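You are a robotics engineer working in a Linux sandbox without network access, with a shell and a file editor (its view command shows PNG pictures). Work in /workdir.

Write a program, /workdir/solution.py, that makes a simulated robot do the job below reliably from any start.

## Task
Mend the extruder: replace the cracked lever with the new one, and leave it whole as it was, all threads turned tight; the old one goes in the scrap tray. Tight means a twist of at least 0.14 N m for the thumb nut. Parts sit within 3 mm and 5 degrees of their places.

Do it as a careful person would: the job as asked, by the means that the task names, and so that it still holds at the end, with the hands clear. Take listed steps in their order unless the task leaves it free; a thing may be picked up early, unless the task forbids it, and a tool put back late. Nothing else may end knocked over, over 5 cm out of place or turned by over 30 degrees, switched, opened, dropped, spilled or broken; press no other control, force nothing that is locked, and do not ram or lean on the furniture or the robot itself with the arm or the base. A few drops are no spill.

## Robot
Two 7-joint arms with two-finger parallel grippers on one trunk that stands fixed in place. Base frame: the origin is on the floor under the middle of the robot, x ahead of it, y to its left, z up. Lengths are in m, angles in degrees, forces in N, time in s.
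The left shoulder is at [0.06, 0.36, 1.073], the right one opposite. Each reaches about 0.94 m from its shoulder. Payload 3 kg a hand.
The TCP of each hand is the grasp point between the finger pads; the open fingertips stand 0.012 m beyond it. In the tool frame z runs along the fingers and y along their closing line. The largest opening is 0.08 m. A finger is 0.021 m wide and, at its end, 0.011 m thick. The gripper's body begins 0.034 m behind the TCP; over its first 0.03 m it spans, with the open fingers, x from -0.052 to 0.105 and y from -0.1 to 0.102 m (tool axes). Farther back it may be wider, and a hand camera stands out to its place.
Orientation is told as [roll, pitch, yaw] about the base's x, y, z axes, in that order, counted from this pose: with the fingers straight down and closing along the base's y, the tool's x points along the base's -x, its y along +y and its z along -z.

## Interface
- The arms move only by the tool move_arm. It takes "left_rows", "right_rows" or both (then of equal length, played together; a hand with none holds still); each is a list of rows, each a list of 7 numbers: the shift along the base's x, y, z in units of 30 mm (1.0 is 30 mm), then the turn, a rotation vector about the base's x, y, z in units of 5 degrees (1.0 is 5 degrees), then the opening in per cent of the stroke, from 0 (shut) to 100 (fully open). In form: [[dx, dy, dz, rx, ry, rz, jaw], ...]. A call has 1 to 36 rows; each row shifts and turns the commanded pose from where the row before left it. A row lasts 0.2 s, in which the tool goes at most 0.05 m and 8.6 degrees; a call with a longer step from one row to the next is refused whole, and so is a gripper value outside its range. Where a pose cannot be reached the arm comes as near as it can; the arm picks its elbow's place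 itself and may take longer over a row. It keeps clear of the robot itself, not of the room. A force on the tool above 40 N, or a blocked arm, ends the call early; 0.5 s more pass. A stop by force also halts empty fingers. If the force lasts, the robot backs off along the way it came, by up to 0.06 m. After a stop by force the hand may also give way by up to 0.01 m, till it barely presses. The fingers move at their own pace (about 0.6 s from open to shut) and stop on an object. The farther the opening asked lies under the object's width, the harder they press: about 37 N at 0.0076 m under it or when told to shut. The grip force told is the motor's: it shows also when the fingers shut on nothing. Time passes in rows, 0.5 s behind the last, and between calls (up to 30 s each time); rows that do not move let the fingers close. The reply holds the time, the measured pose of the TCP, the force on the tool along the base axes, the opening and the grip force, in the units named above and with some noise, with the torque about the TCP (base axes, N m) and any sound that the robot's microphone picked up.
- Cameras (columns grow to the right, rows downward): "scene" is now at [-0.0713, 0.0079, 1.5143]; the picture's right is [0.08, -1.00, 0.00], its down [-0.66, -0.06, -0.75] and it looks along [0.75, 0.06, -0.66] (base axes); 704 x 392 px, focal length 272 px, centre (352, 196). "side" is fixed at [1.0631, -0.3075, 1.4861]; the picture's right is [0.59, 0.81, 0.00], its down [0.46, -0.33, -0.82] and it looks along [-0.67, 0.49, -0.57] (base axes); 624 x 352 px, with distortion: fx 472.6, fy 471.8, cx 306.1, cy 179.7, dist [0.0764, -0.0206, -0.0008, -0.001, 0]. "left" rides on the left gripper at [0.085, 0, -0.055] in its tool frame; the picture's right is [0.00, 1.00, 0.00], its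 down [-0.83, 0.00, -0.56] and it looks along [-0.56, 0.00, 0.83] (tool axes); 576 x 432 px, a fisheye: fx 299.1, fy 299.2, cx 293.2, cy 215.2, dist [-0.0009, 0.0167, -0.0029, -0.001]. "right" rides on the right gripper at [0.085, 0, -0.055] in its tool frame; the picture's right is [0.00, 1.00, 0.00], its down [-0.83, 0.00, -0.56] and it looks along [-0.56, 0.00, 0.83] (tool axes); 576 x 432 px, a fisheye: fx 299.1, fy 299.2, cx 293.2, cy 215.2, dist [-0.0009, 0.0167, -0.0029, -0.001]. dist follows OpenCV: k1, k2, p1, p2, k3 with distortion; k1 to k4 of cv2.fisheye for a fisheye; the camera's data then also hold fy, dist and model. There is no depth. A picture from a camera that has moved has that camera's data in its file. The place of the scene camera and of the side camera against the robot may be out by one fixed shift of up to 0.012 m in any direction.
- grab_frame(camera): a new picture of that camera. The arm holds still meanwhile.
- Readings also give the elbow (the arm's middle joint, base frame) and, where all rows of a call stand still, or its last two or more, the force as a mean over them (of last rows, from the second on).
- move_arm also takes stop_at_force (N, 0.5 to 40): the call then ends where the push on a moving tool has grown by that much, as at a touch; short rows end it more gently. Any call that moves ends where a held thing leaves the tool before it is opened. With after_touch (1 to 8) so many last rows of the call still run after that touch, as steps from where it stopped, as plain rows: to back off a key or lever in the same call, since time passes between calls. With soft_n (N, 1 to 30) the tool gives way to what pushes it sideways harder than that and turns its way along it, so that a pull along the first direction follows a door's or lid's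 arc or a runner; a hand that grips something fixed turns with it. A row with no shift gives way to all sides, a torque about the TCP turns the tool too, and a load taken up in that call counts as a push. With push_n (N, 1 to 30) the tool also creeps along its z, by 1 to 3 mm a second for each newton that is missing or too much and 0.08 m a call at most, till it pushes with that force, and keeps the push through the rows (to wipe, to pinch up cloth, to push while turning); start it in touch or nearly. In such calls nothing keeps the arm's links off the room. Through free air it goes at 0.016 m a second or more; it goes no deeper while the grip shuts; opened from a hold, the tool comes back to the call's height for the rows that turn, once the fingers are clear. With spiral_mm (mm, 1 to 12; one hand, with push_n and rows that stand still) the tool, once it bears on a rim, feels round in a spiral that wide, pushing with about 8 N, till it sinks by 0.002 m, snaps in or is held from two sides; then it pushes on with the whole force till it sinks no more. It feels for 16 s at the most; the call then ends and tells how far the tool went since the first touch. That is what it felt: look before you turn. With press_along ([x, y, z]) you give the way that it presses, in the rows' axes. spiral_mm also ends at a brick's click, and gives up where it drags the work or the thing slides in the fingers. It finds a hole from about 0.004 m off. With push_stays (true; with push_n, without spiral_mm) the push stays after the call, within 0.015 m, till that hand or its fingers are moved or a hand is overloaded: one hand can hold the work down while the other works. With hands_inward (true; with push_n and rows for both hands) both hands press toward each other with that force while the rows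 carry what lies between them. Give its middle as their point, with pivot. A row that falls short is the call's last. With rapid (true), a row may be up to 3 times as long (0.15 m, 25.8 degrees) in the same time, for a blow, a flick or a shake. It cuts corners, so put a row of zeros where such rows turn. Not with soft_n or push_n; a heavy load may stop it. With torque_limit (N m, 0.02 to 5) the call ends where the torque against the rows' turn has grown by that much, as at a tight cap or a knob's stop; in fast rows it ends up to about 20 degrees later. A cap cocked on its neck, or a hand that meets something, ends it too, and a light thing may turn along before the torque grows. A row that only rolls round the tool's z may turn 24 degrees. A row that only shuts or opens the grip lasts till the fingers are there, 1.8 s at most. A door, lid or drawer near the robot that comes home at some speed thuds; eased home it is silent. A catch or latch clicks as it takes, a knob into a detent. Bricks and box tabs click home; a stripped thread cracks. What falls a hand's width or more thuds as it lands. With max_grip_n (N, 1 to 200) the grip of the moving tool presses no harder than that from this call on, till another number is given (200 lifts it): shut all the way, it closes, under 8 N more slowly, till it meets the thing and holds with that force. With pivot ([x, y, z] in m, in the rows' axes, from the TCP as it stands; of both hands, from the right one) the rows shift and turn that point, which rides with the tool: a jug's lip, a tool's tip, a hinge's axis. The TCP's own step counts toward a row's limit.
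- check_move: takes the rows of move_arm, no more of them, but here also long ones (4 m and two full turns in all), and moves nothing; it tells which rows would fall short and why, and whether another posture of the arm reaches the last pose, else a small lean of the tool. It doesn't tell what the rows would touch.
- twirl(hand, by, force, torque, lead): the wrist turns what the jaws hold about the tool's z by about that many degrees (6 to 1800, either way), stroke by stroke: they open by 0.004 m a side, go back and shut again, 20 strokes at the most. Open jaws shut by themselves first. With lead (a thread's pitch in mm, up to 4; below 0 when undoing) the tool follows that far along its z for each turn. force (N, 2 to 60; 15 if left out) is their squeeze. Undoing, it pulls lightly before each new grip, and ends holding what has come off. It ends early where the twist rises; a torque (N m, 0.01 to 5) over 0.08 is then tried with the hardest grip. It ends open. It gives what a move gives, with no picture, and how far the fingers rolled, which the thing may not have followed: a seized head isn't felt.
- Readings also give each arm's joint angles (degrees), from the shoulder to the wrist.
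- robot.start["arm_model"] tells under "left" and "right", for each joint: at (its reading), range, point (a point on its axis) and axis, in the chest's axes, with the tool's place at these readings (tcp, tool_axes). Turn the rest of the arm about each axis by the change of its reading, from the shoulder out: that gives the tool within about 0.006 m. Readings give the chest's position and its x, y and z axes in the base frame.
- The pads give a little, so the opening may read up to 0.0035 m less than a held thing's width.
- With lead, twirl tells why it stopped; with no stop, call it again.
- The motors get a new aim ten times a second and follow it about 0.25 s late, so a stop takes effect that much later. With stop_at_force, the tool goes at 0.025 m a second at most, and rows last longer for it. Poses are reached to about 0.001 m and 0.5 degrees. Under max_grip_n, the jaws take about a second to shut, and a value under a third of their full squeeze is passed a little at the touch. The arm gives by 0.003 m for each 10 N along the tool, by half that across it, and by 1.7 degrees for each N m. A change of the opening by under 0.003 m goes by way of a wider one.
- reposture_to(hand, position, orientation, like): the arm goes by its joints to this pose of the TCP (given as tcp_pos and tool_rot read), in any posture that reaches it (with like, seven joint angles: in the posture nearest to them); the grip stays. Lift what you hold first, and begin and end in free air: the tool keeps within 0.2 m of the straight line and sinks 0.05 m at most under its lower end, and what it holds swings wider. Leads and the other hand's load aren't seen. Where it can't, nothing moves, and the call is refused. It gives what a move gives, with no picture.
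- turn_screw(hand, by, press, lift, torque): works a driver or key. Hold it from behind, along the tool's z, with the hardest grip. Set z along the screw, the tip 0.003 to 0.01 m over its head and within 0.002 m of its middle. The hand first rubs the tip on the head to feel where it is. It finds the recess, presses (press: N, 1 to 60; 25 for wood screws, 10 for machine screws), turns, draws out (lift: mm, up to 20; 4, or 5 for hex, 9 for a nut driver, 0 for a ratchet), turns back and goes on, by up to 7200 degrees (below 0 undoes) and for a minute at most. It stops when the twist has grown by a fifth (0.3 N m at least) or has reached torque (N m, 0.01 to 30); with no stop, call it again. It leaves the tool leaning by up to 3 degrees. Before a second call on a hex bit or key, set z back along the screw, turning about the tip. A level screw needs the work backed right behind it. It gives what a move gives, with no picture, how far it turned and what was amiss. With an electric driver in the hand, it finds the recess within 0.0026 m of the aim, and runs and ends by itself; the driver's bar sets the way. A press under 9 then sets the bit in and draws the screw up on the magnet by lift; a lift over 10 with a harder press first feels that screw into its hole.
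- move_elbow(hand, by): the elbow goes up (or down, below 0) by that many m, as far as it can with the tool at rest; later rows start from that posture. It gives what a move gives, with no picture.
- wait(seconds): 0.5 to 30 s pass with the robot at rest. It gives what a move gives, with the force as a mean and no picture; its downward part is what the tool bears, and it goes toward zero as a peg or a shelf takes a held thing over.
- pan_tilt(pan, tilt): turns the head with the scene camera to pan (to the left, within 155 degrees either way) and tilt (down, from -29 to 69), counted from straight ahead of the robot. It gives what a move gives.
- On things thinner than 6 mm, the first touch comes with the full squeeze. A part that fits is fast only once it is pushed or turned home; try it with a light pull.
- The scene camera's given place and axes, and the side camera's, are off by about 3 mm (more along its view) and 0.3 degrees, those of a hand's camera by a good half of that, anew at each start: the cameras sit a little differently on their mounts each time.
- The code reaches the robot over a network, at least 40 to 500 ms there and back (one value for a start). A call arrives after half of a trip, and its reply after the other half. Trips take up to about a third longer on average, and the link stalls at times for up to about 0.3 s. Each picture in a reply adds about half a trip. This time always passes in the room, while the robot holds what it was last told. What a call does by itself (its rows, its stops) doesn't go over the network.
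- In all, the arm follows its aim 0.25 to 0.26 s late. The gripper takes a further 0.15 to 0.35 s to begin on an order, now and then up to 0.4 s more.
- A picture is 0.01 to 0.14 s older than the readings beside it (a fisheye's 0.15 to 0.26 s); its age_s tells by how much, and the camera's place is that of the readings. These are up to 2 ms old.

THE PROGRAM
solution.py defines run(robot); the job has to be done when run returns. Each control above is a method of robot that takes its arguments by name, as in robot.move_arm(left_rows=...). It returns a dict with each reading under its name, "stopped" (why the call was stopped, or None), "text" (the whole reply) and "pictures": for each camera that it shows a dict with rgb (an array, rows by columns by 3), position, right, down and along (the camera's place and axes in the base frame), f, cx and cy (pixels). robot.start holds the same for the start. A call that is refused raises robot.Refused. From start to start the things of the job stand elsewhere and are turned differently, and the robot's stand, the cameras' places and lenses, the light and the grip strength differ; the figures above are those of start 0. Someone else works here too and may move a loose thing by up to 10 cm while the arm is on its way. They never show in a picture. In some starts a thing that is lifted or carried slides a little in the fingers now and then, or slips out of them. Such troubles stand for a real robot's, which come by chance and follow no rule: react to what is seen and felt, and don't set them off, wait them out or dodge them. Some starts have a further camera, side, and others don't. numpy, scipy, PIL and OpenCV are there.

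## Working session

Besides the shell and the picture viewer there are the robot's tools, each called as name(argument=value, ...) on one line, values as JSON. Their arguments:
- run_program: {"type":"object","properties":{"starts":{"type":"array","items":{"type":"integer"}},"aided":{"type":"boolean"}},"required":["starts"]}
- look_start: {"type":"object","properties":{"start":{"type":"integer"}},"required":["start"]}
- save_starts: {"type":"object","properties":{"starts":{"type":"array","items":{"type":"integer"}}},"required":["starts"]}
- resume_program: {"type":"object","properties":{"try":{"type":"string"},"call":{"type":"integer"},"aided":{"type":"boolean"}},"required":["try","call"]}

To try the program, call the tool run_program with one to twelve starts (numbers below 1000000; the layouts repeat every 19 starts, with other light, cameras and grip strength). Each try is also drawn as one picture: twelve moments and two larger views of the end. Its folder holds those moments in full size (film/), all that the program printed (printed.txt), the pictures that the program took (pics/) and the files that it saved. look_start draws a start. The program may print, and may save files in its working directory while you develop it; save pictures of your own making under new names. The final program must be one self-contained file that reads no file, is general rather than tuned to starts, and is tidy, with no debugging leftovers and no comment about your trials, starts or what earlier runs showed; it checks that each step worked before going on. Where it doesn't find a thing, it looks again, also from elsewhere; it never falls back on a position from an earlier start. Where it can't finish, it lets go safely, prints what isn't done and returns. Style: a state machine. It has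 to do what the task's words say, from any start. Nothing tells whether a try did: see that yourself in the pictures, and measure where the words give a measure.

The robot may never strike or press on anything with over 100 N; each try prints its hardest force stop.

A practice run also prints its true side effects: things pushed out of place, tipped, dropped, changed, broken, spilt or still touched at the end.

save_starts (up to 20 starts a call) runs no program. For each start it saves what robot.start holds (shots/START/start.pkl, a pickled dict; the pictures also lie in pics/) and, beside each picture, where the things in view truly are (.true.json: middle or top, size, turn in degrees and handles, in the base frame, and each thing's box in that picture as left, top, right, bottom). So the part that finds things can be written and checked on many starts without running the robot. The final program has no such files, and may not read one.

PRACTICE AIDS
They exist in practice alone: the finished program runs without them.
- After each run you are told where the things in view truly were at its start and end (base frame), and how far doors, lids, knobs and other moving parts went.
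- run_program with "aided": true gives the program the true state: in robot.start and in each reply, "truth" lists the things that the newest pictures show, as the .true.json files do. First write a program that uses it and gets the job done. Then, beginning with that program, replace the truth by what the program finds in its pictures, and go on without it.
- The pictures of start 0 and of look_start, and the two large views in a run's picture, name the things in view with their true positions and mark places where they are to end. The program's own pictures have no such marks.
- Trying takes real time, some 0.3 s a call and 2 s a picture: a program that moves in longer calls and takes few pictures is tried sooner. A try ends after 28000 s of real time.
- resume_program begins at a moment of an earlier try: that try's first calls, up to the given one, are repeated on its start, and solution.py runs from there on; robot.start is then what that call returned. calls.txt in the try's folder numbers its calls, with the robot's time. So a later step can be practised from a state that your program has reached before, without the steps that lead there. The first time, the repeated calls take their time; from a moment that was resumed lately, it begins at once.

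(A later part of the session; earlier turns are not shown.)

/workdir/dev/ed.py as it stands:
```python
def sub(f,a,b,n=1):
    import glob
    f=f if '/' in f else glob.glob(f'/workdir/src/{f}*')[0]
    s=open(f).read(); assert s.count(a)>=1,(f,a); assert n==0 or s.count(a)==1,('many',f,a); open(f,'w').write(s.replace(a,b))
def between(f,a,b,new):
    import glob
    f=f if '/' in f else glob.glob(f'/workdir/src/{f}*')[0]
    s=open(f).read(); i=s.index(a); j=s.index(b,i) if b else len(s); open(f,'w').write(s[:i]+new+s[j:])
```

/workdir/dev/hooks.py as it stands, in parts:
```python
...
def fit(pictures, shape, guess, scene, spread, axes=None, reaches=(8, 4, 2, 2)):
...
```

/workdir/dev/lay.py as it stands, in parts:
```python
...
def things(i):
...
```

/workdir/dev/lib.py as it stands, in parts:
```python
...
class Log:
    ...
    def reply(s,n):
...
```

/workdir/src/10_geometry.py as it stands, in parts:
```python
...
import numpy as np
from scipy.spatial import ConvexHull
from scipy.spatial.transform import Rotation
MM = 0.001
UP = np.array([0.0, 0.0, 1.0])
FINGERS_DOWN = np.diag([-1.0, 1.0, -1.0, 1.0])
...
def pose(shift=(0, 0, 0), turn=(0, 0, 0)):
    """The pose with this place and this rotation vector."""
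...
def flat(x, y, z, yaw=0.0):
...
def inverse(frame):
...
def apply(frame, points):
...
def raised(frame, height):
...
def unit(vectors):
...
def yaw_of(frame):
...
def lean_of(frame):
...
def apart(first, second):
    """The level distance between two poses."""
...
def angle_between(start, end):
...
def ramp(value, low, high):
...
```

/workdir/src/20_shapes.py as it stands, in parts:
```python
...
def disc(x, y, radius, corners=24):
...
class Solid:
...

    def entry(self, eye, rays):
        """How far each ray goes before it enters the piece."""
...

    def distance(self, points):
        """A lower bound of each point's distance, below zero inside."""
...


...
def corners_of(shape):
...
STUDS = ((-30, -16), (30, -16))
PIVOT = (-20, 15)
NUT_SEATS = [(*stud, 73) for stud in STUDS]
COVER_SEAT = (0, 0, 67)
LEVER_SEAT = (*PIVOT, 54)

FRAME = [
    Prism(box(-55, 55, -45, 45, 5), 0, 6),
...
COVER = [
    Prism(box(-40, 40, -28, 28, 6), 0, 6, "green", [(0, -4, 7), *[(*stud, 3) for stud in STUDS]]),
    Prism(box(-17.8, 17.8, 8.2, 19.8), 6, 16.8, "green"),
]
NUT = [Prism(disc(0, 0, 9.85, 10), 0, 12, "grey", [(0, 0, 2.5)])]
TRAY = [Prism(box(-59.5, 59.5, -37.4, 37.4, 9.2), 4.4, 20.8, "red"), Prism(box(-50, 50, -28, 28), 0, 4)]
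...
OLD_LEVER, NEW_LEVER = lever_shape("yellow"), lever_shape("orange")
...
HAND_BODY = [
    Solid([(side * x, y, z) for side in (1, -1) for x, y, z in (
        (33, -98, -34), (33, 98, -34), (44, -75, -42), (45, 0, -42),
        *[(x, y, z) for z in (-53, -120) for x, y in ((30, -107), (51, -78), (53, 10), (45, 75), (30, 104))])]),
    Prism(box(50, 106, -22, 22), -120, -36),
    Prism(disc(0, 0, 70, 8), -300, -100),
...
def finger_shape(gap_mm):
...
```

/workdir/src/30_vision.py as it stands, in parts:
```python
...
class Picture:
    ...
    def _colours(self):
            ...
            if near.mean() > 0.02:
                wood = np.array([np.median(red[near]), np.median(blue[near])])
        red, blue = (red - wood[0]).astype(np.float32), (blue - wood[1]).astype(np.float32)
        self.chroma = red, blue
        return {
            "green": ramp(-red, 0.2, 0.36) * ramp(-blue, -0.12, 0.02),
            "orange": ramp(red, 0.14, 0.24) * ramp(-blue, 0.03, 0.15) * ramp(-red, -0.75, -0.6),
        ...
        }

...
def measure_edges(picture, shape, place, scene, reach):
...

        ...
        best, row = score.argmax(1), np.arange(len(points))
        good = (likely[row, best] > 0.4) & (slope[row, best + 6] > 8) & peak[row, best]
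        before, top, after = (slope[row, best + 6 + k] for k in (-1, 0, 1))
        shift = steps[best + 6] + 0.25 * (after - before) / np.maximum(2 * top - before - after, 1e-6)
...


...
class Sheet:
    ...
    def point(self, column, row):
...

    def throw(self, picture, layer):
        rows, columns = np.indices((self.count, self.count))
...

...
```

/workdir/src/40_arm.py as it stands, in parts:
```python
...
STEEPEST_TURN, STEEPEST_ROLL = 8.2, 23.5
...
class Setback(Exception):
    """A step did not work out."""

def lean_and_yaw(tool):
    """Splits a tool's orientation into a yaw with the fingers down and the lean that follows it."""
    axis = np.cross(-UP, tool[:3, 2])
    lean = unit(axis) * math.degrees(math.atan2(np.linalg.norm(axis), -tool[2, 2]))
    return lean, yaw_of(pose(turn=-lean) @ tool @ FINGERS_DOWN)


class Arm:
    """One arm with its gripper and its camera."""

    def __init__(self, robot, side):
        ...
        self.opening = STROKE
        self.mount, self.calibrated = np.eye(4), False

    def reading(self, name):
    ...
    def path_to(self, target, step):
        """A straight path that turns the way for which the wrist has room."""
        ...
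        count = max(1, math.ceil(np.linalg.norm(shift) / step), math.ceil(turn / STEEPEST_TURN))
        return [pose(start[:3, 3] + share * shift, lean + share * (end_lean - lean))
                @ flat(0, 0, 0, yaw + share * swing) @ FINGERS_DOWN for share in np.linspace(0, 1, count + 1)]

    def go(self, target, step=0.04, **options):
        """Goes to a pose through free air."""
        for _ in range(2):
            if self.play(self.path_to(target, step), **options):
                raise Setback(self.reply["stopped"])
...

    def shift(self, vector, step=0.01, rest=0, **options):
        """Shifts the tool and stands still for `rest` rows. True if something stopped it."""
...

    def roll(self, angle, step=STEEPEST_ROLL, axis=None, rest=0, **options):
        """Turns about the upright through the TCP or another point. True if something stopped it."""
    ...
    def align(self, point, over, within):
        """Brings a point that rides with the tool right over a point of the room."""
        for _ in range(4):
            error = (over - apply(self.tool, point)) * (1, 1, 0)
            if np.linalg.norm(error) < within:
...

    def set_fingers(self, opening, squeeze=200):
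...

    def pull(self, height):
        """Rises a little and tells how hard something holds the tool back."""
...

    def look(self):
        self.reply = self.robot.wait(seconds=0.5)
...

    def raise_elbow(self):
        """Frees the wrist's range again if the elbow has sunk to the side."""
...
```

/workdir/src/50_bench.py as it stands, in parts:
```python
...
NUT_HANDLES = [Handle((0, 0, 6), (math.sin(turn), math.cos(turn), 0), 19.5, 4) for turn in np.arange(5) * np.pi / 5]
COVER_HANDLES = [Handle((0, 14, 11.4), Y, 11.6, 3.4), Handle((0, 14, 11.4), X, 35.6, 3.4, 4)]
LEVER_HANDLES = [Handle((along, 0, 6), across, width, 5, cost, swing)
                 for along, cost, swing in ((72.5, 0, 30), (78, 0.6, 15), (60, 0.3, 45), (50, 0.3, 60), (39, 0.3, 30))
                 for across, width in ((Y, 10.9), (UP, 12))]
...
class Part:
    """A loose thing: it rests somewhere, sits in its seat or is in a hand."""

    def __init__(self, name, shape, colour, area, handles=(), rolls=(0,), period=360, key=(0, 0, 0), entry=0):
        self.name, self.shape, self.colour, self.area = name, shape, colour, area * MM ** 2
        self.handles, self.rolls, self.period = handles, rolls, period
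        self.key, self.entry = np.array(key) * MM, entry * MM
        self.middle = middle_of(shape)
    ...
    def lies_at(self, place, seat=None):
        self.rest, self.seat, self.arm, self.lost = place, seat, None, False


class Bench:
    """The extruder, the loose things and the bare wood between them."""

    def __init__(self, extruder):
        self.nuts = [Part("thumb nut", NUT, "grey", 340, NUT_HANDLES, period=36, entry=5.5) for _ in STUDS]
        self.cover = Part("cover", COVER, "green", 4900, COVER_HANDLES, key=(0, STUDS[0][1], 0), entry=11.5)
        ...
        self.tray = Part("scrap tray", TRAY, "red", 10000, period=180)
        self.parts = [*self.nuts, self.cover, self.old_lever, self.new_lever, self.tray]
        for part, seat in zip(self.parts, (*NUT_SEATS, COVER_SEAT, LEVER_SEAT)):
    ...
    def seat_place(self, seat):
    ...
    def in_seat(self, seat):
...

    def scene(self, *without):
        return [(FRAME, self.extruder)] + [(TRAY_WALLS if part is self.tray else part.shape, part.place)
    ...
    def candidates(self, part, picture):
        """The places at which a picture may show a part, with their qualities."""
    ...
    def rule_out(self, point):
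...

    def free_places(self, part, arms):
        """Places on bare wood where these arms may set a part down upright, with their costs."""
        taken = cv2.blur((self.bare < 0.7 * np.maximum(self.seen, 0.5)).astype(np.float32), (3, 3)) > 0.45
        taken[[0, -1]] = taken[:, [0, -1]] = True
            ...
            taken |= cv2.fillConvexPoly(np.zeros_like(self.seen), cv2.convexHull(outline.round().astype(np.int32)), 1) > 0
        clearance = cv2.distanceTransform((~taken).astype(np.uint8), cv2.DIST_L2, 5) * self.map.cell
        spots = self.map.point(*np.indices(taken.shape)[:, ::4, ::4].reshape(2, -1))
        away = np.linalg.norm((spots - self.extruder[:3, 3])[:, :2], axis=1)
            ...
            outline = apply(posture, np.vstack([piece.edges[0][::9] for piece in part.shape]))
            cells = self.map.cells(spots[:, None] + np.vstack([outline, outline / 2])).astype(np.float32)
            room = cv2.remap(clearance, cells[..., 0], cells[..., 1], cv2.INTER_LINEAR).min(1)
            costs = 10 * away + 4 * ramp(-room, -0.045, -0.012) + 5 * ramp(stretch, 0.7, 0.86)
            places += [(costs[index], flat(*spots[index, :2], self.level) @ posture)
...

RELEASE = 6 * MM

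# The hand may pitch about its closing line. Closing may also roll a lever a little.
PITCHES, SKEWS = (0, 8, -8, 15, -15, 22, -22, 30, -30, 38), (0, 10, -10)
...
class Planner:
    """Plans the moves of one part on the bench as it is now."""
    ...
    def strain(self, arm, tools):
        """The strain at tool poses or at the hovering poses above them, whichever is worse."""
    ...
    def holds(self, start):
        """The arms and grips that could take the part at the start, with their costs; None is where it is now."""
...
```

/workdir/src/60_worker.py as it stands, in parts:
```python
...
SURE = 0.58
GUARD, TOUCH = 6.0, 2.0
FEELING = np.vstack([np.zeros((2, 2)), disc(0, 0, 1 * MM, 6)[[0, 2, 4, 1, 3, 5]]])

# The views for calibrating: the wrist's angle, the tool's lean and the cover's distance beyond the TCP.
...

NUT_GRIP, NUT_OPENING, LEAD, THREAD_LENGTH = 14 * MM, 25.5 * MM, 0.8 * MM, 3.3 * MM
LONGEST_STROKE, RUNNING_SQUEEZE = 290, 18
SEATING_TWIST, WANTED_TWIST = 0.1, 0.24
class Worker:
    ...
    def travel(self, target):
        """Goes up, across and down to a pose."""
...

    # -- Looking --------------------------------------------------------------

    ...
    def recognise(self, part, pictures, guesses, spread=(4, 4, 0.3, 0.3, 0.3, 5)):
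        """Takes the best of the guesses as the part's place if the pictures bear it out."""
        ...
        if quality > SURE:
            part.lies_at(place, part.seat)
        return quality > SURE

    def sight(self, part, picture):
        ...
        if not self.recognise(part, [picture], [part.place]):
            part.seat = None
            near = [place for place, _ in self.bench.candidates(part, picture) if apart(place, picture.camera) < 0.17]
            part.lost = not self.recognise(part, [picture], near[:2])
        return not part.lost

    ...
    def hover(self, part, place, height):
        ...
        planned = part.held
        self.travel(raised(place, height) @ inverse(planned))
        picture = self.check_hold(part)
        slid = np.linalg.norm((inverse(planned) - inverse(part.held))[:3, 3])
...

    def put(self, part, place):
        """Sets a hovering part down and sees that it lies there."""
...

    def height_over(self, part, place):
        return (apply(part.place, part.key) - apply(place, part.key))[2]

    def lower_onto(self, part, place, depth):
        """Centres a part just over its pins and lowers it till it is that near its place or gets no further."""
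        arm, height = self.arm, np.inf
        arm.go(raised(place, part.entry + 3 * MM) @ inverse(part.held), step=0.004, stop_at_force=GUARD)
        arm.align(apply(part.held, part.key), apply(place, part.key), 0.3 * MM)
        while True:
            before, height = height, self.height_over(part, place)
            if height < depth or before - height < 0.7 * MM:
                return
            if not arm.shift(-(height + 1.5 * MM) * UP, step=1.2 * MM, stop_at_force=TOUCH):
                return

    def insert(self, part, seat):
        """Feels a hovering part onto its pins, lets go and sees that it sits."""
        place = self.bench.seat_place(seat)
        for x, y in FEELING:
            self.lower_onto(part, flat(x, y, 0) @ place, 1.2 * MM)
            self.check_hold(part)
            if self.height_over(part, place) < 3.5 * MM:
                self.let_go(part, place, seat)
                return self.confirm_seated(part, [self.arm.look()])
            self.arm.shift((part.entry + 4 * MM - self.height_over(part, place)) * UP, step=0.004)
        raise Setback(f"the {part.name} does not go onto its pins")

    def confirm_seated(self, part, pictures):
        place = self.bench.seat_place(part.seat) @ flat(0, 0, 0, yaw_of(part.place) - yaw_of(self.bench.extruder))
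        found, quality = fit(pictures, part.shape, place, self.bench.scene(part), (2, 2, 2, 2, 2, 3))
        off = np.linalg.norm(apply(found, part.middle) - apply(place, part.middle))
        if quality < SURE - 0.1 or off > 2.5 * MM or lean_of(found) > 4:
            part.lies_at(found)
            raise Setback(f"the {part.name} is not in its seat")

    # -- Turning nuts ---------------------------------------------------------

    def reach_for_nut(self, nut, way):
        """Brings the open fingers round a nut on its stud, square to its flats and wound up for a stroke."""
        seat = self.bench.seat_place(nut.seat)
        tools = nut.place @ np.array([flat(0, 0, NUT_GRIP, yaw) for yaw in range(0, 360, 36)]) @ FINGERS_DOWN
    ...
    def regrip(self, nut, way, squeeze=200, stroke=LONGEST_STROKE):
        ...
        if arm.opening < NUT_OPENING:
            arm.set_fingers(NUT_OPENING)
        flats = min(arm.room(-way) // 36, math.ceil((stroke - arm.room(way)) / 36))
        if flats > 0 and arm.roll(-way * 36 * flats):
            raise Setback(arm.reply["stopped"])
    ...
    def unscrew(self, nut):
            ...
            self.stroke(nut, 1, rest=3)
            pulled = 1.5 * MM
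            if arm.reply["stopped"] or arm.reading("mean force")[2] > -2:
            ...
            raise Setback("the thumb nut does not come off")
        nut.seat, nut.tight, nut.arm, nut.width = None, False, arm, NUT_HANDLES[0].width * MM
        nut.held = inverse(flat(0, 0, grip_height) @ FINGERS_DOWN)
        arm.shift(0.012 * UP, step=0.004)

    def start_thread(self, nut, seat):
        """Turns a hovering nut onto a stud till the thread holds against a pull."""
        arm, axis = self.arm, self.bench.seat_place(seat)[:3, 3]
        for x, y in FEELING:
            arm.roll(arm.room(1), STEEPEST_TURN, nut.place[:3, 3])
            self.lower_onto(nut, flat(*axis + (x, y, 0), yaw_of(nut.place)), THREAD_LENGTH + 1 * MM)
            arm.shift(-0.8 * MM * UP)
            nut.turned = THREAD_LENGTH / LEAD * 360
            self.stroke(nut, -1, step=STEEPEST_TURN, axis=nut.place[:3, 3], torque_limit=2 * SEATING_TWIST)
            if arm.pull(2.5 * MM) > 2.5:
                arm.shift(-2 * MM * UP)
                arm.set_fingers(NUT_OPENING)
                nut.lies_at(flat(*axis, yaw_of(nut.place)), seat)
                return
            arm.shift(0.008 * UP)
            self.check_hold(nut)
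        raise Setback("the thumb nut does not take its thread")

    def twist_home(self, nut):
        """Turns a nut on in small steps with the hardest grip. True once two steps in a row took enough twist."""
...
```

```bash
cd /workdir && grep -n "STOP" runs/015_start33/printed.txt | grep -v "grown\|torque" | cut -c1-330 | head; echo; grep -n -B6 -A3 "40 N\|above 40\|exceeded" runs/015_start33/printed.txt | cut -c1-260 | head -30; python3 dev/t12.py 015 2>&1 | head -30
```

```text
97:#81 138.1 L shift<put<carry_out n9 d[  0.   0. -10.] r0 | [474.3 -64.3 917.5] [-0.3, -0.2, -119.9] F[-0.2, -0.7, -0.2] T-0.03 g19.0/43 j3 24 j7 -67 STOP stopped in row 5 (left hand): the force on the tool changed by as much as was asked; the commanded pose now li
156:#135 225.7 L shift<put<carry_out n9 d[  0.   0. -10.] r0 | [ 522.5 -109.   914.4] [-0.1, 0.1, -89.8] F[0.4, -0.2, 1.3] T-0.01 g19.1/43 j3 22 j7 -35 STOP stopped in row 7 (left hand): the force on the tool changed by as much as was asked; the commanded pose now li
185:#158 258.4 L shift<put<carry_out n9 d[  0.   0. -10.] r0 | [739.1  78.5 921.2] [0.2, 0.2, 30.1] F[0.2, 0.5, 0.0] T0.02 g10.6/43 j3 -0 j7 52 STOP stopped in row 8 (left hand): the force on the tool changed by as much as was asked; the commanded pose now li
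214:#179 288.0 L shift<put<scrap_old_lever n9 d[  0.   0. -10.] r0 | [ 597.6 -164.8  918.4] [0.0, -0.1, -117.0] F[0.0, -0.4, 0.6] T-0.01 g9.8/43 j3 23 j7 -64 STOP stopped in row 5 (left hand): the force on the tool changed by as much as was asked; the commanded pose now li
247:#205 323.5 L shift<lower_onto<insert n15 d[  0.    0.  -17.3] r0 | [567.7 -34.6 982.1] [0.1, 0.9, -135.3] F[0.9, 0.1, 0.8] T-0.02 g9.5/43 j3 25 j7 -89 STOP stopped in row 3 (left hand): the force on the tool changed by as much as was asked; the commanded pose now li
249:#206 324.5 L shift<lower_onto<insert n14 d[  0.     0.   -15.95] r0 | [567.4 -34.4 982.3] [0.2, 0.9, -135.4] F[3.0, 0.1, 1.0] T-0.13 g9.5/43 j3 25 j7 -90 STOP stopped in row 2 (left hand): the force on the tool changed by as much as was asked; the commanded pose now li
260:#215 333.0 L shift<lower_onto<insert n15 d[  0.     0.   -17.68] r0 | [568.6 -35.5 982.2] [-0.2, 1.0, -134.7] F[0.4, 0.0, -0.2] T0.04 g9.5/42 j3 25 j7 -89 STOP stopped in row 3 (left hand): the force on the tool changed by as much as was asked; the commanded pose now li
262:#216 334.5 L shift<lower_onto<insert n14 d[  0.     0.   -15.98] r0 | [569.2 -35.5 980.8] [-0.2, 1.1, -134.8] F[0.6, 0.3, 0.3] T-0.03 g9.5/43 j3 25 j7 -89 STOP stopped in row 4 (left hand): the force on the tool changed by as much as was asked; the commanded pose now li
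264:#217 335.4 L shift<lower_onto<insert n13 d[  0.     0.   -14.71] r0 | [568.9 -35.7 981.2] [-0.2, 1.1, -134.8] F[0.5, -0.1, 0.6] T-0.04 g9.5/43 j3 25 j7 -89 STOP stopped in row 2 (left hand): the force on the tool changed by as much as was asked; the commanded pose now li
275:#226 344.0 L shift<lower_onto<insert n15 d[  0.     0.   -17.84] r0 | [569.4 -34.3 980.6] [0.2, 1.4, -135.2] F[-0.3, 0.5, -0.9] T-0.02 g9.5/43 j3 25 j7 -89 STOP stopped in row 4 (left hand): the force on the tool changed by as much as was asked; the commanded pose now li

576-      TRUE thumb nut ((0.565, 0.004, 1.0), 153.0, 0)
577-   fit check_hold<hover<fit_nuts grey q 0.79 at [ 564.97    2.74 1000.68] yaw -99.6 lean 0.1 moved [-0.83  0.11  0.07 -0.01  0.06 -0.  ]
578-   fit check_hold<hover<fit_nuts grey q 0.81 at [ 564.92    2.36 1000.4 ] yaw -99.6 lean 1.0 moved [-1.34  0.13  0.35 -0.01  1.   -0.01]
579-#463 639.0 L roll<start_thread<fit_nuts n20 d[-0.31 -1.47  0.  ] r162 | [ 563.9    2.2 1010.1] [-0.2, 0.2, 62.2] F[0.0, 0.1, 1.7] T-0.02 g19.1/43 j3 7 j7 99
580-#464 640.4 L go<lower_onto<start_thread n4 d[ -1.29  -0.13 -13.42] r-0 | [561.9   3.  995.9] [0.0, -0.2, 62.6] F[-0.3, 0.0, 0.4] T0.0 g19.1/43 j3 6 j7 100
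581-#465 641.4 L shift<align<lower_onto n2 d[ 0.7  -0.96  0.  ] r0 | [562.6   1.9 996.6] [0.0, -0.2, 62.6] F[0.2, -0.1, -0.4] T0.0 g19.1/44 j3 6 j7 100
582:#466 642.8 L shift<lower_onto<start_thread n9 d[ 0.    0.   -9.92] r0 | [562.8   3.  991.7] [0.4, -0.4, 62.6] F[0.0, -0.1, 0.8] T-0.02 g19.1/43 j3 6 j7 100 STOP stopped in row 5 (left hand): the force on the tool passed its limit at 40 N (the readings are 
583-      TRUE thumb nut ((0.563, 0.003, 0.983), -44.0, 1)
584-#467 643.6 L shift<start_thread<fit_nuts n1 d[ 0.   0.  -0.8] r0 | [562.9   3.1 990.9] [0.4, -0.3, 62.6] F[0.4, -0.3, 0.1] T-0.01 g19.1/43 j3 6 j7 100
585-#468 651.4 L roll<stroke<start_thread n36 d[0.92 0.39 0.  ] r-289 | [563.    2.8 990.3] [0.2, -0.4, 134.0] F[1.3, -0.8, -2.1] T-0.01 g19.1/43 j3 43 j7 -179
runs/015_start21 152 304.0 extruder cover (array([ 0.505, -0.204,  0.914]), -90.0, 151) -> [ 0.505 -0.204  0.909] -90.0
runs/015_start21 171 336.0 cracked lever (array([ 0.623, -0.209,  0.914]), -157.0, 170) -> [ 0.623 -0.207  0.91 ] -157.0
runs/015_start21 172 337.8 scrap tray (array([ 0.623, -0.218,  0.911]), -169.0, 171) -> [ 0.622 -0.214  0.911] -171.0
runs/015_start23 156 251.5 extruder cover (array([ 0.765, -0.053,  0.913]), -120.0, 155) -> [ 0.765 -0.053  0.909] -120.0
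runs/015_start24 169 294.4 extruder cover (array([ 0.662, -0.097,  0.915]), -120.0, 168) -> [ 0.663 -0.097  0.909] -120.0
runs/015_start24 512 700.5 cracked lever (array([0.631, 0.031, 0.91 ]), -150.0, 511) -> [0.63  0.032 0.906] -150.0
runs/015_start28 157 264.5 extruder cover (array([0.761, 0.209, 0.913]), -60.0, 156) -> [0.761 0.209 0.909] -60.0
runs/015_start28 178 293.3 cracked lever (array([ 0.642, -0.071,  0.915]), -143.0, 177) -> [ 0.642 -0.071  0.91 ] -144.0
runs/015_start28 197 324.7 new lever (array([ 0.49 , -0.063,  0.912]), -30.0, 196) -> [ 0.489 -0.063  0.906] -30.0
runs/015_start29 154 248.1 extruder cover (array([0.814, 0.225, 0.913]), 0.0, 153) -> [0.814 0.225 0.909] 0.0
runs/015_start29 193 303.1 cracked lever (array([ 0.74 , -0.06 ,  0.914]), -128.0, 192) -> [ 0.741 -0.06   0.91 ] -128.0
runs/015_start30 149 251.4 extruder cover (array([0.745, 0.207, 0.913]), -60.0, 148) -> [0.745 0.207 0.909] -60.0
runs/015_start30 168 278.5 cracked lever (array([ 0.517, -0.081,  0.915]), -96.0, 167) -> [ 0.517 -0.081  0.91 ] -96.0
runs/015_start30 182 298.2 new lever (array([0.651, 0.08 , 0.906]), -44.0, 181) -> [0.645 0.072 0.906] -28.0
runs/015_start32 165 285.2 cracked lever (array([ 0.696, -0.107,  0.915]), -73.0, 164) -> [ 0.696 -0.107  0.91 ] -73.0
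runs/015_start33 158 258.4 extruder cover (array([0.746, 0.066, 0.913]), 30.0, 157) -> [0.747 0.067 0.909] 30.0
runs/015_start33 179 288.0 cracked lever (array([ 0.613, -0.134,  0.914]), -117.0, 178) -> [ 0.612 -0.133  0.91 ] -117.0
runs/015_start35 156 264.4 extruder cover (array([0.818, 0.226, 0.913]), 30.0, 155) -> [0.819 0.226 0.909] 30.0
runs/015_start35 177 295.9 cracked lever (array([ 0.678, -0.119,  0.915]), -128.0, 176) -> [ 0.679 -0.12   0.91 ] -128.0
runs/015_start36 149 275.2 extruder cover (array([ 0.792, -0.036,  0.913]), -180.0, 148) -> [ 0.793 -0.036  0.909] -180.0
runs/015_start36 168 305.1 cracked lever (array([ 0.598, -0.165,  0.914]), -124.0, 167) -> [ 0.598 -0.165  0.91 ] -124.0
runs/015_start36 180 329.8 new lever (array([ 0.529, -0.021,  0.906]), 89.0, 179) -> [ 0.541 -0.022  0.907] 104.0
runs/015_start36 184 335.3 new lever (array([0.402, 0.166, 0.012]), 127.0, 183) -> [0.41  0.173 0.006] 118.0
runs/015_start37 162 268.2 extruder cover (array([0.724, 0.163, 0.913]), -60.0, 161) -> [0.724 0.163 0.909] -60.0
```

```bash
cd /workdir && cp -r src src_bak_ctx4 && python3 - <<'E'
exec(open('dev/ed.py').read())
# ---- shapes
between('20','    def entry(self, eye, rays):','    def distance(self','''    def entry(self, eyes, rays, margin=0.0):
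        """How far each ray goes before it enters the piece, grown by a margin."""
        slope = rays @ self.normals.T
        slope[slope == 0] = 1e-12
        length = (self.offsets + margin - eyes @ self.normals.T) / slope
        near = np.where(slope < 0, length, 0).max(1)
        far = np.where(slope > 0, length, np.inf).min(1)
        return np.where(near < far, near, np.inf)

''')
sub('20','''LEVER_SEAT = (*PIVOT, 54)
''','''LEVER_SEAT = (*PIVOT, 54)
LEAD, THREAD_LENGTH = 0.8 * MM, 3.3 * MM
''')
# ---- vision
sub('30','''                wood = np.array([np.median(red[near]), np.median(blue[near])])
''','''                wood = np.array([np.median(red[near]), np.median(blue[near])])
        if self.arm:
            self.arm.woods.append(wood)
            wood = np.median(self.arm.woods, 0)
''')
sub('30','''        good = (likely[row, best] > 0.4) & (slope[row, best + 6] > 8) & peak[row, best]
''','''        faintest = np.clip(0.025 * light[row, best + 6], 3, 8)
        good = (likely[row, best] > 0.4) & (slope[row, best + 6] > faintest) & peak[row, best]
''')
# ---- arm
sub('40','''        self.mount, self.calibrated = np.eye(4), False
''','''        self.mount, self.calibrated, self.woods = np.eye(4), False, []
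''')
between('40','def lean_and_yaw','class Arm','''def lean_and_yaw(tool):
    """Splits a tool's orientation into a lean from fingers down and the yaw that follows it."""
    axis = np.cross(-UP, tool[:3, 2])
    lean = unit(axis) * math.degrees(math.atan2(np.linalg.norm(axis), -tool[2, 2]))
    yaw = yaw_of(pose(turn=-lean) @ tool @ FINGERS_DOWN)
    return apply(flat(0, 0, 0, -yaw), lean), yaw


''')
sub('40','''        return [pose(start[:3, 3] + share * shift, lean + share * (end_lean - lean))
                @ flat(0, 0, 0, yaw + share * swing) @ FINGERS_DOWN for share in np.linspace(0, 1, count + 1)]
''','''        return [flat(*start[:3, 3] + share * shift, yaw + share * swing) @ pose(turn=lean + share * (end_lean - lean))
                @ FINGERS_DOWN for share in np.linspace(0, 1, count + 1)]
''')
between('40','    def go(self','    def shift(self','''    def is_at(self, target):
        return np.linalg.norm((self.tool - target)[:3, 3]) < 5 * MM and angle_between(self.tool, target) < 2

    def follow(self, poses, **options):
        """Moves by the steps from each pose to the next, through free air."""
        if self.play(poses, **options):
            raise Setback(self.reply["stopped"])

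    def go(self, target, step=0.04, **options):
        """Goes to a pose through free air."""
        for _ in range(2):
            self.follow(self.path_to(target, step), **options)
            if self.is_at(target):
                return
        raise Setback(f"the {self.side} arm did not arrive")

''')
sub('40','''        for _ in range(4):
            error = (over''','''        for _ in range(2):
            error = (over''')
between('40','    def pull(self','    def look(self','''    def is_held_back(self):
        """Rises a little. True if something holds the tool back."""
        return self.shift(0.008 * UP, step=1.5 * MM, stop_at_force=4)

    def feel_round(self):
        """Presses lightly and moves in a small spiral till what it holds sinks in."""
        self.play([np.eye(4)] * 2, push_n=3, spiral_mm=3)

''')
# ---- bench
sub('50','''    def __init__(self, name, shape, colour, area, handles=(), rolls=(0,), period=360, key=(0, 0, 0), entry=0):
        self.name, self.shape, self.colour, self.area = name, shape, colour, area * MM ** 2
        self.handles, self.rolls, self.period = handles, rolls, period
''','''    def __init__(self, name, shape, area, seats=(), handles=(), rolls=(0,), period=360, key=(0, 0, 0), entry=0):
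        self.name, self.shape, self.colour, self.area = name, shape, shape[0].colour, area * MM ** 2
        self.seats, self.handles, self.rolls, self.period = seats, handles, rolls, period
''')
between('50','        self.nuts = [Part(','        self.parts = ','''        self.nuts = [Part("thumb nut", NUT, 340, NUT_SEATS, NUT_HANDLES, period=36, entry=5.5) for _ in STUDS]
        self.cover = Part("cover", COVER, 4900, [COVER_SEAT], COVER_HANDLES, key=(0, STUDS[0][1], 0), entry=11.5)
        self.old_lever, self.new_lever = (
            Part(name, shape, 1200, [LEVER_SEAT], LEVER_HANDLES, rolls=(0, 180, -90), entry=13)
            for name, shape in (("cracked lever", OLD_LEVER), ("new lever", NEW_LEVER)))
        self.tray = Part("scrap tray", TRAY, 10000, period=180)
''')
sub('50','''    def scene(self, *without):''','''    def open_seats(self, part):
        return [seat for seat in part.seats if self.in_seat(seat) in (None, part)]

    def seat_at(self, part, place):
        """The seat in which a part sits if it is at this place, or None. A loose nut may sit high."""
        play, marks = THREAD_LENGTH * (part in self.nuts and not part.tight), [part.key, part.middle]
        for seat in self.open_seats(part):
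            off = apply(place, marks) - apply(self.seat_place(seat), marks)
            off[:, 2] -= np.clip(off[:, 2], 0, play)
            if np.linalg.norm(off, axis=1).max() < 2.5 * MM and lean_of(place) < 4:
                return seat
        return None

    def is_aside(self, part):
        """True if a part is known to lie on the bench, off the extruder."""
        return not (part.arm or part.lost) and part.centre[2] < self.level + 0.025

    def scene(self, *without):''')
sub('50','''    def free_places(self, part, arms):
        """Places on bare wood where these arms may set a part down upright, with their costs."""
        taken =''','''    def clearance(self, part):
        """A map of the distance to all that is not bare wood, this part aside."""
        taken =''')
sub('50','''        clearance = cv2.distanceTransform((~taken).astype(np.uint8), cv2.DIST_L2, 5) * self.map.cell
        spots = self.map.point(*np.indices(taken.shape)''','''        return cv2.distanceTransform((~taken).astype(np.uint8), cv2.DIST_L2, 5) * self.map.cell

    def free_places(self, part, arms):
        """Places on bare wood where these arms may set a part down upright, with their costs."""
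        clearance = self.clearance(part)
        spots = self.map.point(*np.indices(clearance.shape)''')
sub('50','''            cells = self.map.cells(spots[:, None] + np.vstack([outline, outline / 2])).astype(np.float32)
            room = cv2.remap(clearance, cells[..., 0], cells[..., 1], cv2.INTER_LINEAR).min(1)
''','''            room = self.map.read(clearance, spots[:, None] + np.vstack([outline, outline / 2])).min(1)
''')
sub('30','''    def throw(self, picture, layer):''','''    def read(self, layer, points):
        cells = self.cells(points).astype(np.float32)
        return cv2.remap(layer, cells[..., 0], cells[..., 1], cv2.INTER_LINEAR)

    def throw(self, picture, layer):''')
sub('50','''RELEASE = 6 * MM
''','''RELEASE = 6 * MM
CARRY_HEIGHT, CARRY_MARGIN, CARRY_STEP = 0.03, 0.01, 0.018
''')
s=open('src/50_bench.py').read()
s+='''
    def lowest_pose(self, tool):
        """The pose above or below this one at which the hand and its load just clear all things."""
        part, rooms = self.part, []
        hand = HAND_BODY + finger_shape(round(part.width / MM))
        for shape, place in ((hand, tool), (part.shape, tool @ part.held)):
            back = inverse(place)
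            below = apply(back, self.solid[::2] - UP)
            rooms += [piece.entry(below, back[None, :3, 2], CARRY_MARGIN).min() - 1 for piece in shape]
            rooms.append(apply(place, corners_of(shape))[:, 2].min() - self.bench.level - CARRY_HEIGHT)
        return raised(tool, -min(rooms))

    def carrying_path(self, target):
        """The way to a tool pose that keeps the load low and turns it where it would come to least harm."""
        arm, centre = self.part.arm, apply(self.part.held, self.part.middle)
        start, end = apply(arm.tool, centre), apply(target, centre)
        spots = np.linspace(start, end, math.ceil(np.linalg.norm((end - start)[:2]) / CARRY_STEP) + 1)
        turns, clearance = arm.path_to(target, np.inf), self.bench.clearance(self.part)

        @functools.lru_cache(maxsize=None)
        def lowest(spot, turn):
            return self.lowest_pose(flat(*spots[spot] - apply(turns[turn], centre)) @ turns[turn])

        def turning_at(halt):
            steps = [(spot, 0) for spot in range(halt)] + [(halt, turn) for turn in range(len(turns))]
            steps += [(spot, len(turns) - 1) for spot in range(halt + 1, len(spots))]
            return np.array([lowest(*step) for step in steps])

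        def risk(tools):
            centres = (tools @ flat(*centre))[:, :3, 3]
            crowded = ramp(-self.bench.map.read(clearance, centres[None])[0], -0.06, 0)
            return ((centres[:, 2] - self.bench.level) * (1 + crowded) + np.isinf(arm.strain(tools))).sum()

        halts = {round(share * (len(spots) - 1)) for share in np.linspace(0, 1, 5)}
        tools = min(map(turning_at, halts), key=risk)
        heights = maximum_filter1d(np.r_[arm.tool[2, 3], tools[:, 2, 3], target[2, 3]], 3)[1:-1]
        tools[:, 2, 3] = np.minimum(np.maximum.accumulate(heights), np.maximum.accumulate(heights[::-1])[::-1])
        path = [arm.tool]
        for tool in [*tools, target]:
            rise = tool[2, 3] - path[-1][2, 3]
            count = math.ceil(abs(rise) / CARRY_STEP)
            path += [raised(path[-1] if rise > 0 else raised(tool, -rise), rise * step / count) for step in range(1, count)]
            path.append(tool)
        return path
'''
open('src/50_bench.py','w').write(s)
sub('00','from scipy.spatial import','from scipy.ndimage import maximum_filter1d\nfrom scipy.spatial import')
# ---- worker
sub('60','''FEELING = np.vstack([np.zeros((2, 2)), disc(0, 0, 1 * MM, 6)[[0, 2, 4, 1, 3, 5]]])
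''','')
sub('60','NUT_GRIP, NUT_OPENING, LEAD, THREAD_LENGTH = 14 * MM, 25.5 * MM, 0.8 * MM, 3.3 * MM','NUT_GRIP, NUT_OPENING = 14 * MM, 25.5 * MM')
sub('60','''    # -- Looking ---''','''    def carry(self, part, target):
        """Takes the tool with its load to a pose, no higher than it must go."""
        arm = self.arm
        arm.raise_elbow()
        arm.follow(Planner(self.bench, part, {}).carrying_path(target))
        if not arm.is_at(target):
            arm.go(target, step=0.004, stop_at_force=GUARD)

    # -- Looking ---''')
sub('60','            part.lies_at(place, part.seat)\n','            part.lies_at(place, self.bench.seat_at(part, place))\n')
sub('60','''        self.travel(raised(place, height) @ inverse(planned))
''','''        self.carry(part, raised(place, height) @ inverse(planned))
''')
between('60','    def put(self','    # -- Turning nuts','''    def height_over(self, part, place):
        return (apply(part.place, part.key) - apply(place, part.key))[2]

    def sink(self, part, place, depth=1.2 * MM):
        """Lowers a part till it is that near its place or gets no further. True if it is all but there."""
        before, height, touched = np.inf, self.height_over(part, place), True
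        while touched and depth < height < before - 0.7 * MM:
            touched = self.arm.shift(-(height + 2 * MM) * UP, step=1.2 * MM, stop_at_force=TOUCH)
            before, height = height, self.height_over(part, place)
        if not self.holds(part.width):
            raise Setback(f"the {part.name} has slipped out")
        return height < depth + 2.3 * MM

    def put(self, part, place):
        """Sets a hovering part down and sees that it lies there."""
        arm = self.arm
        arm.play(arm.path_to(raised(place, 5 * MM) @ inverse(part.held), 0.004), stop_at_force=TOUCH)
        if not self.sink(part, place):
            self.check_hold(part)
            if not self.sink(part, place):
                self.bench.rule_out(part.centre)
                raise Setback(f"the {part.name} does not come to rest there")
        self.let_go(part, flat(*(part.place - place)[:2, 3], 0) @ place)
        self.sight(part, arm.look())

    def centre_over(self, part, place):
        """Brings a part to just over its pins."""
        self.arm.go(raised(place, part.entry + 3 * MM) @ inverse(part.held), step=0.004, stop_at_force=GUARD)
        self.arm.align(apply(part.held, part.key), apply(place, part.key), 0.6 * MM)

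    def insert(self, part, seat):
        """Feels a hovering part onto its pins, lets go and sees that it sits."""
        arm, place = self.arm, self.bench.seat_place(seat)
        for _ in range(4):
            self.centre_over(part, place)
            if not self.sink(part, place):
                arm.feel_round()
                self.sink(part, place)
            self.check_hold(part)
            if self.height_over(part, place) < 3.5 * MM:
                self.let_go(part, place, seat)
                if not self.sits(part, [arm.look()]):
                    part.lose()
                    raise Setback(f"the {part.name} is not in its seat")
                return
            arm.shift((part.entry + 4 * MM - self.height_over(part, place)) * UP, step=0.004)
        raise Setback(f"the {part.name} does not go onto its pins")

    def sits(self, part, pictures):
        """True if the pictures show a part in the seat where it should be."""
        place, quality = fit(pictures, part.shape, part.place, self.bench.scene(part), (2, 2, 2, 2, 2, 3))
        return quality > SURE - 0.1 and self.bench.seat_at(part, place) == part.seat

''')
sub('50','''        self.rest, self.seat, self.arm, self.lost = place, seat, None, False
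''','''        self.rest, self.seat, self.arm, self.lost = place, seat, None, False

    def lose(self):
        self.rest, self.seat, self.arm, self.lost = self.place, None, None, True
''')
between('60','''            pulled = 1.5 * MM''','''        else:
            arm.set_fingers(NUT_OPENING)
            raise Setback("the thumb nut does not come off")''','''            if not arm.reply["stopped"] and arm.reading("mean force")[2] < -2:
                arm.shift(-0.9 * MM * UP)
            elif not arm.is_held_back():
                break
''')
sub('60','''        arm.shift(0.012 * UP, step=0.004)
''','''        if arm.is_held_back():
            self.let_go(nut, self.bench.seat_place(nut.seat), seat)
''')
between('60','''        nut.seat, nut.tight, nut.arm, nut.width''','    def twist_home','''        nut.seat, nut.tight, nut.arm, nut.width = None, False, arm, NUT_HANDLES[0].width * MM
        nut.held = inverse(flat(0, 0, grip_height) @ FINGERS_DOWN)

    def start_thread(self, nut, seat):
        """Turns a hovering nut onto a stud till the thread holds against a pull."""
        arm, axis = self.arm, self.bench.seat_place(seat)[:3, 3]
        for _ in range(4):
            arm.roll(arm.room(1), STEEPEST_TURN, nut.place[:3, 3])
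            place = flat(*axis, yaw_of(nut.place))
            self.centre_over(nut, place)
            self.sink(nut, place, THREAD_LENGTH + 1 * MM)
            arm.shift(-0.8 * MM * UP)
            nut.turned = THREAD_LENGTH / LEAD * 360
            self.stroke(nut, -1, step=STEEPEST_TURN, axis=nut.place[:3, 3], torque_limit=2 * SEATING_TWIST)
            if arm.is_held_back() and self.holds(nut.width):
                arm.set_fingers(NUT_OPENING)
                nut.lies_at(flat(*axis, yaw_of(nut.place)), seat)
                return
            self.check_hold(nut)
        raise Setback("the thumb nut does not take its thread")

''')
sub('60','''            part.seat = None
            near = [place for place, _ in self.bench.candidates(part, picture) if apart(place, picture.camera) < 0.17]
            part.lost = not self.recognise(part, [picture], near[:2])
''','''            part.lose()
            near = [place for place, _ in self.bench.candidates(part, picture) if apart(place, picture.camera) < 0.17]
            self.recognise(part, [picture], near[:2])
''')
E
grep -n "def hunt" -A18 src/60_worker.py; grep -n "def reach_for_nut" -B2 -A3 src/60_worker.py
```

```text
145:    def hunt(self, part):
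146-        """Looks for a lost part from place to place and checks each likely one from close by."""
147-        bench, refuted = self.bench, []
148-        last = bench.extruder[:3, 3] if part.rest is None else np.r_[part.centre[:2], bench.level]
149-        around = [apply(bench.extruder, (*spot, 0)) for spot in disc(0, 0, 0.17, 6)]
150-        for index, point in enumerate([last, last] + sorted(around, key=lambda spot: np.linalg.norm(spot - last))):
151-            wrist = WRIST_MIDDLE + math.copysign(100, WRIST_MIDDLE - self.arm.wrist) if index == 1 else None
152-            picture = self.view_by_any_arm(point, (0, 0, 0.2), wrist)
153-            for place, quality in bench.candidates(part, picture)[:3] if picture else ():
154-                if quality > 0.4 and all(apart(place, other) > 0.02 for other in refuted):
155-                    refuted.append(place)
156-                    part.rest = place
157-                    close = self.view_by_any_arm(part.centre, (0.04, 0, 0.125))
158-                    if close and self.sight(part, close):
159-                        return
160-        raise Setback(f"the {part.name} is nowhere to be seen")
161-
162-    def check_hold(self, part):
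163-        """Feels and looks how a part sits in the fingers. Gives the picture."""
279-    # -- Turning nuts ---------------------------------------------------------
280-
281:    def reach_for_nut(self, nut, way):
282-        """Brings the open fingers round a nut on its stud, square to its flats and wound up for a stroke."""
283-        seat = self.bench.seat_place(nut.seat)
284-        tools = nut.place @ np.array([flat(0, 0, NUT_GRIP, yaw) for yaw in range(0, 360, 36)]) @ FINGERS_DOWNTraceback (most recent call last):
  File "<stdin>", line 180, in <module>
  File "<string>", line 4, in sub
AssertionError: ('/workdir/src/00_head.py', 'from scipy.spatial import')
```

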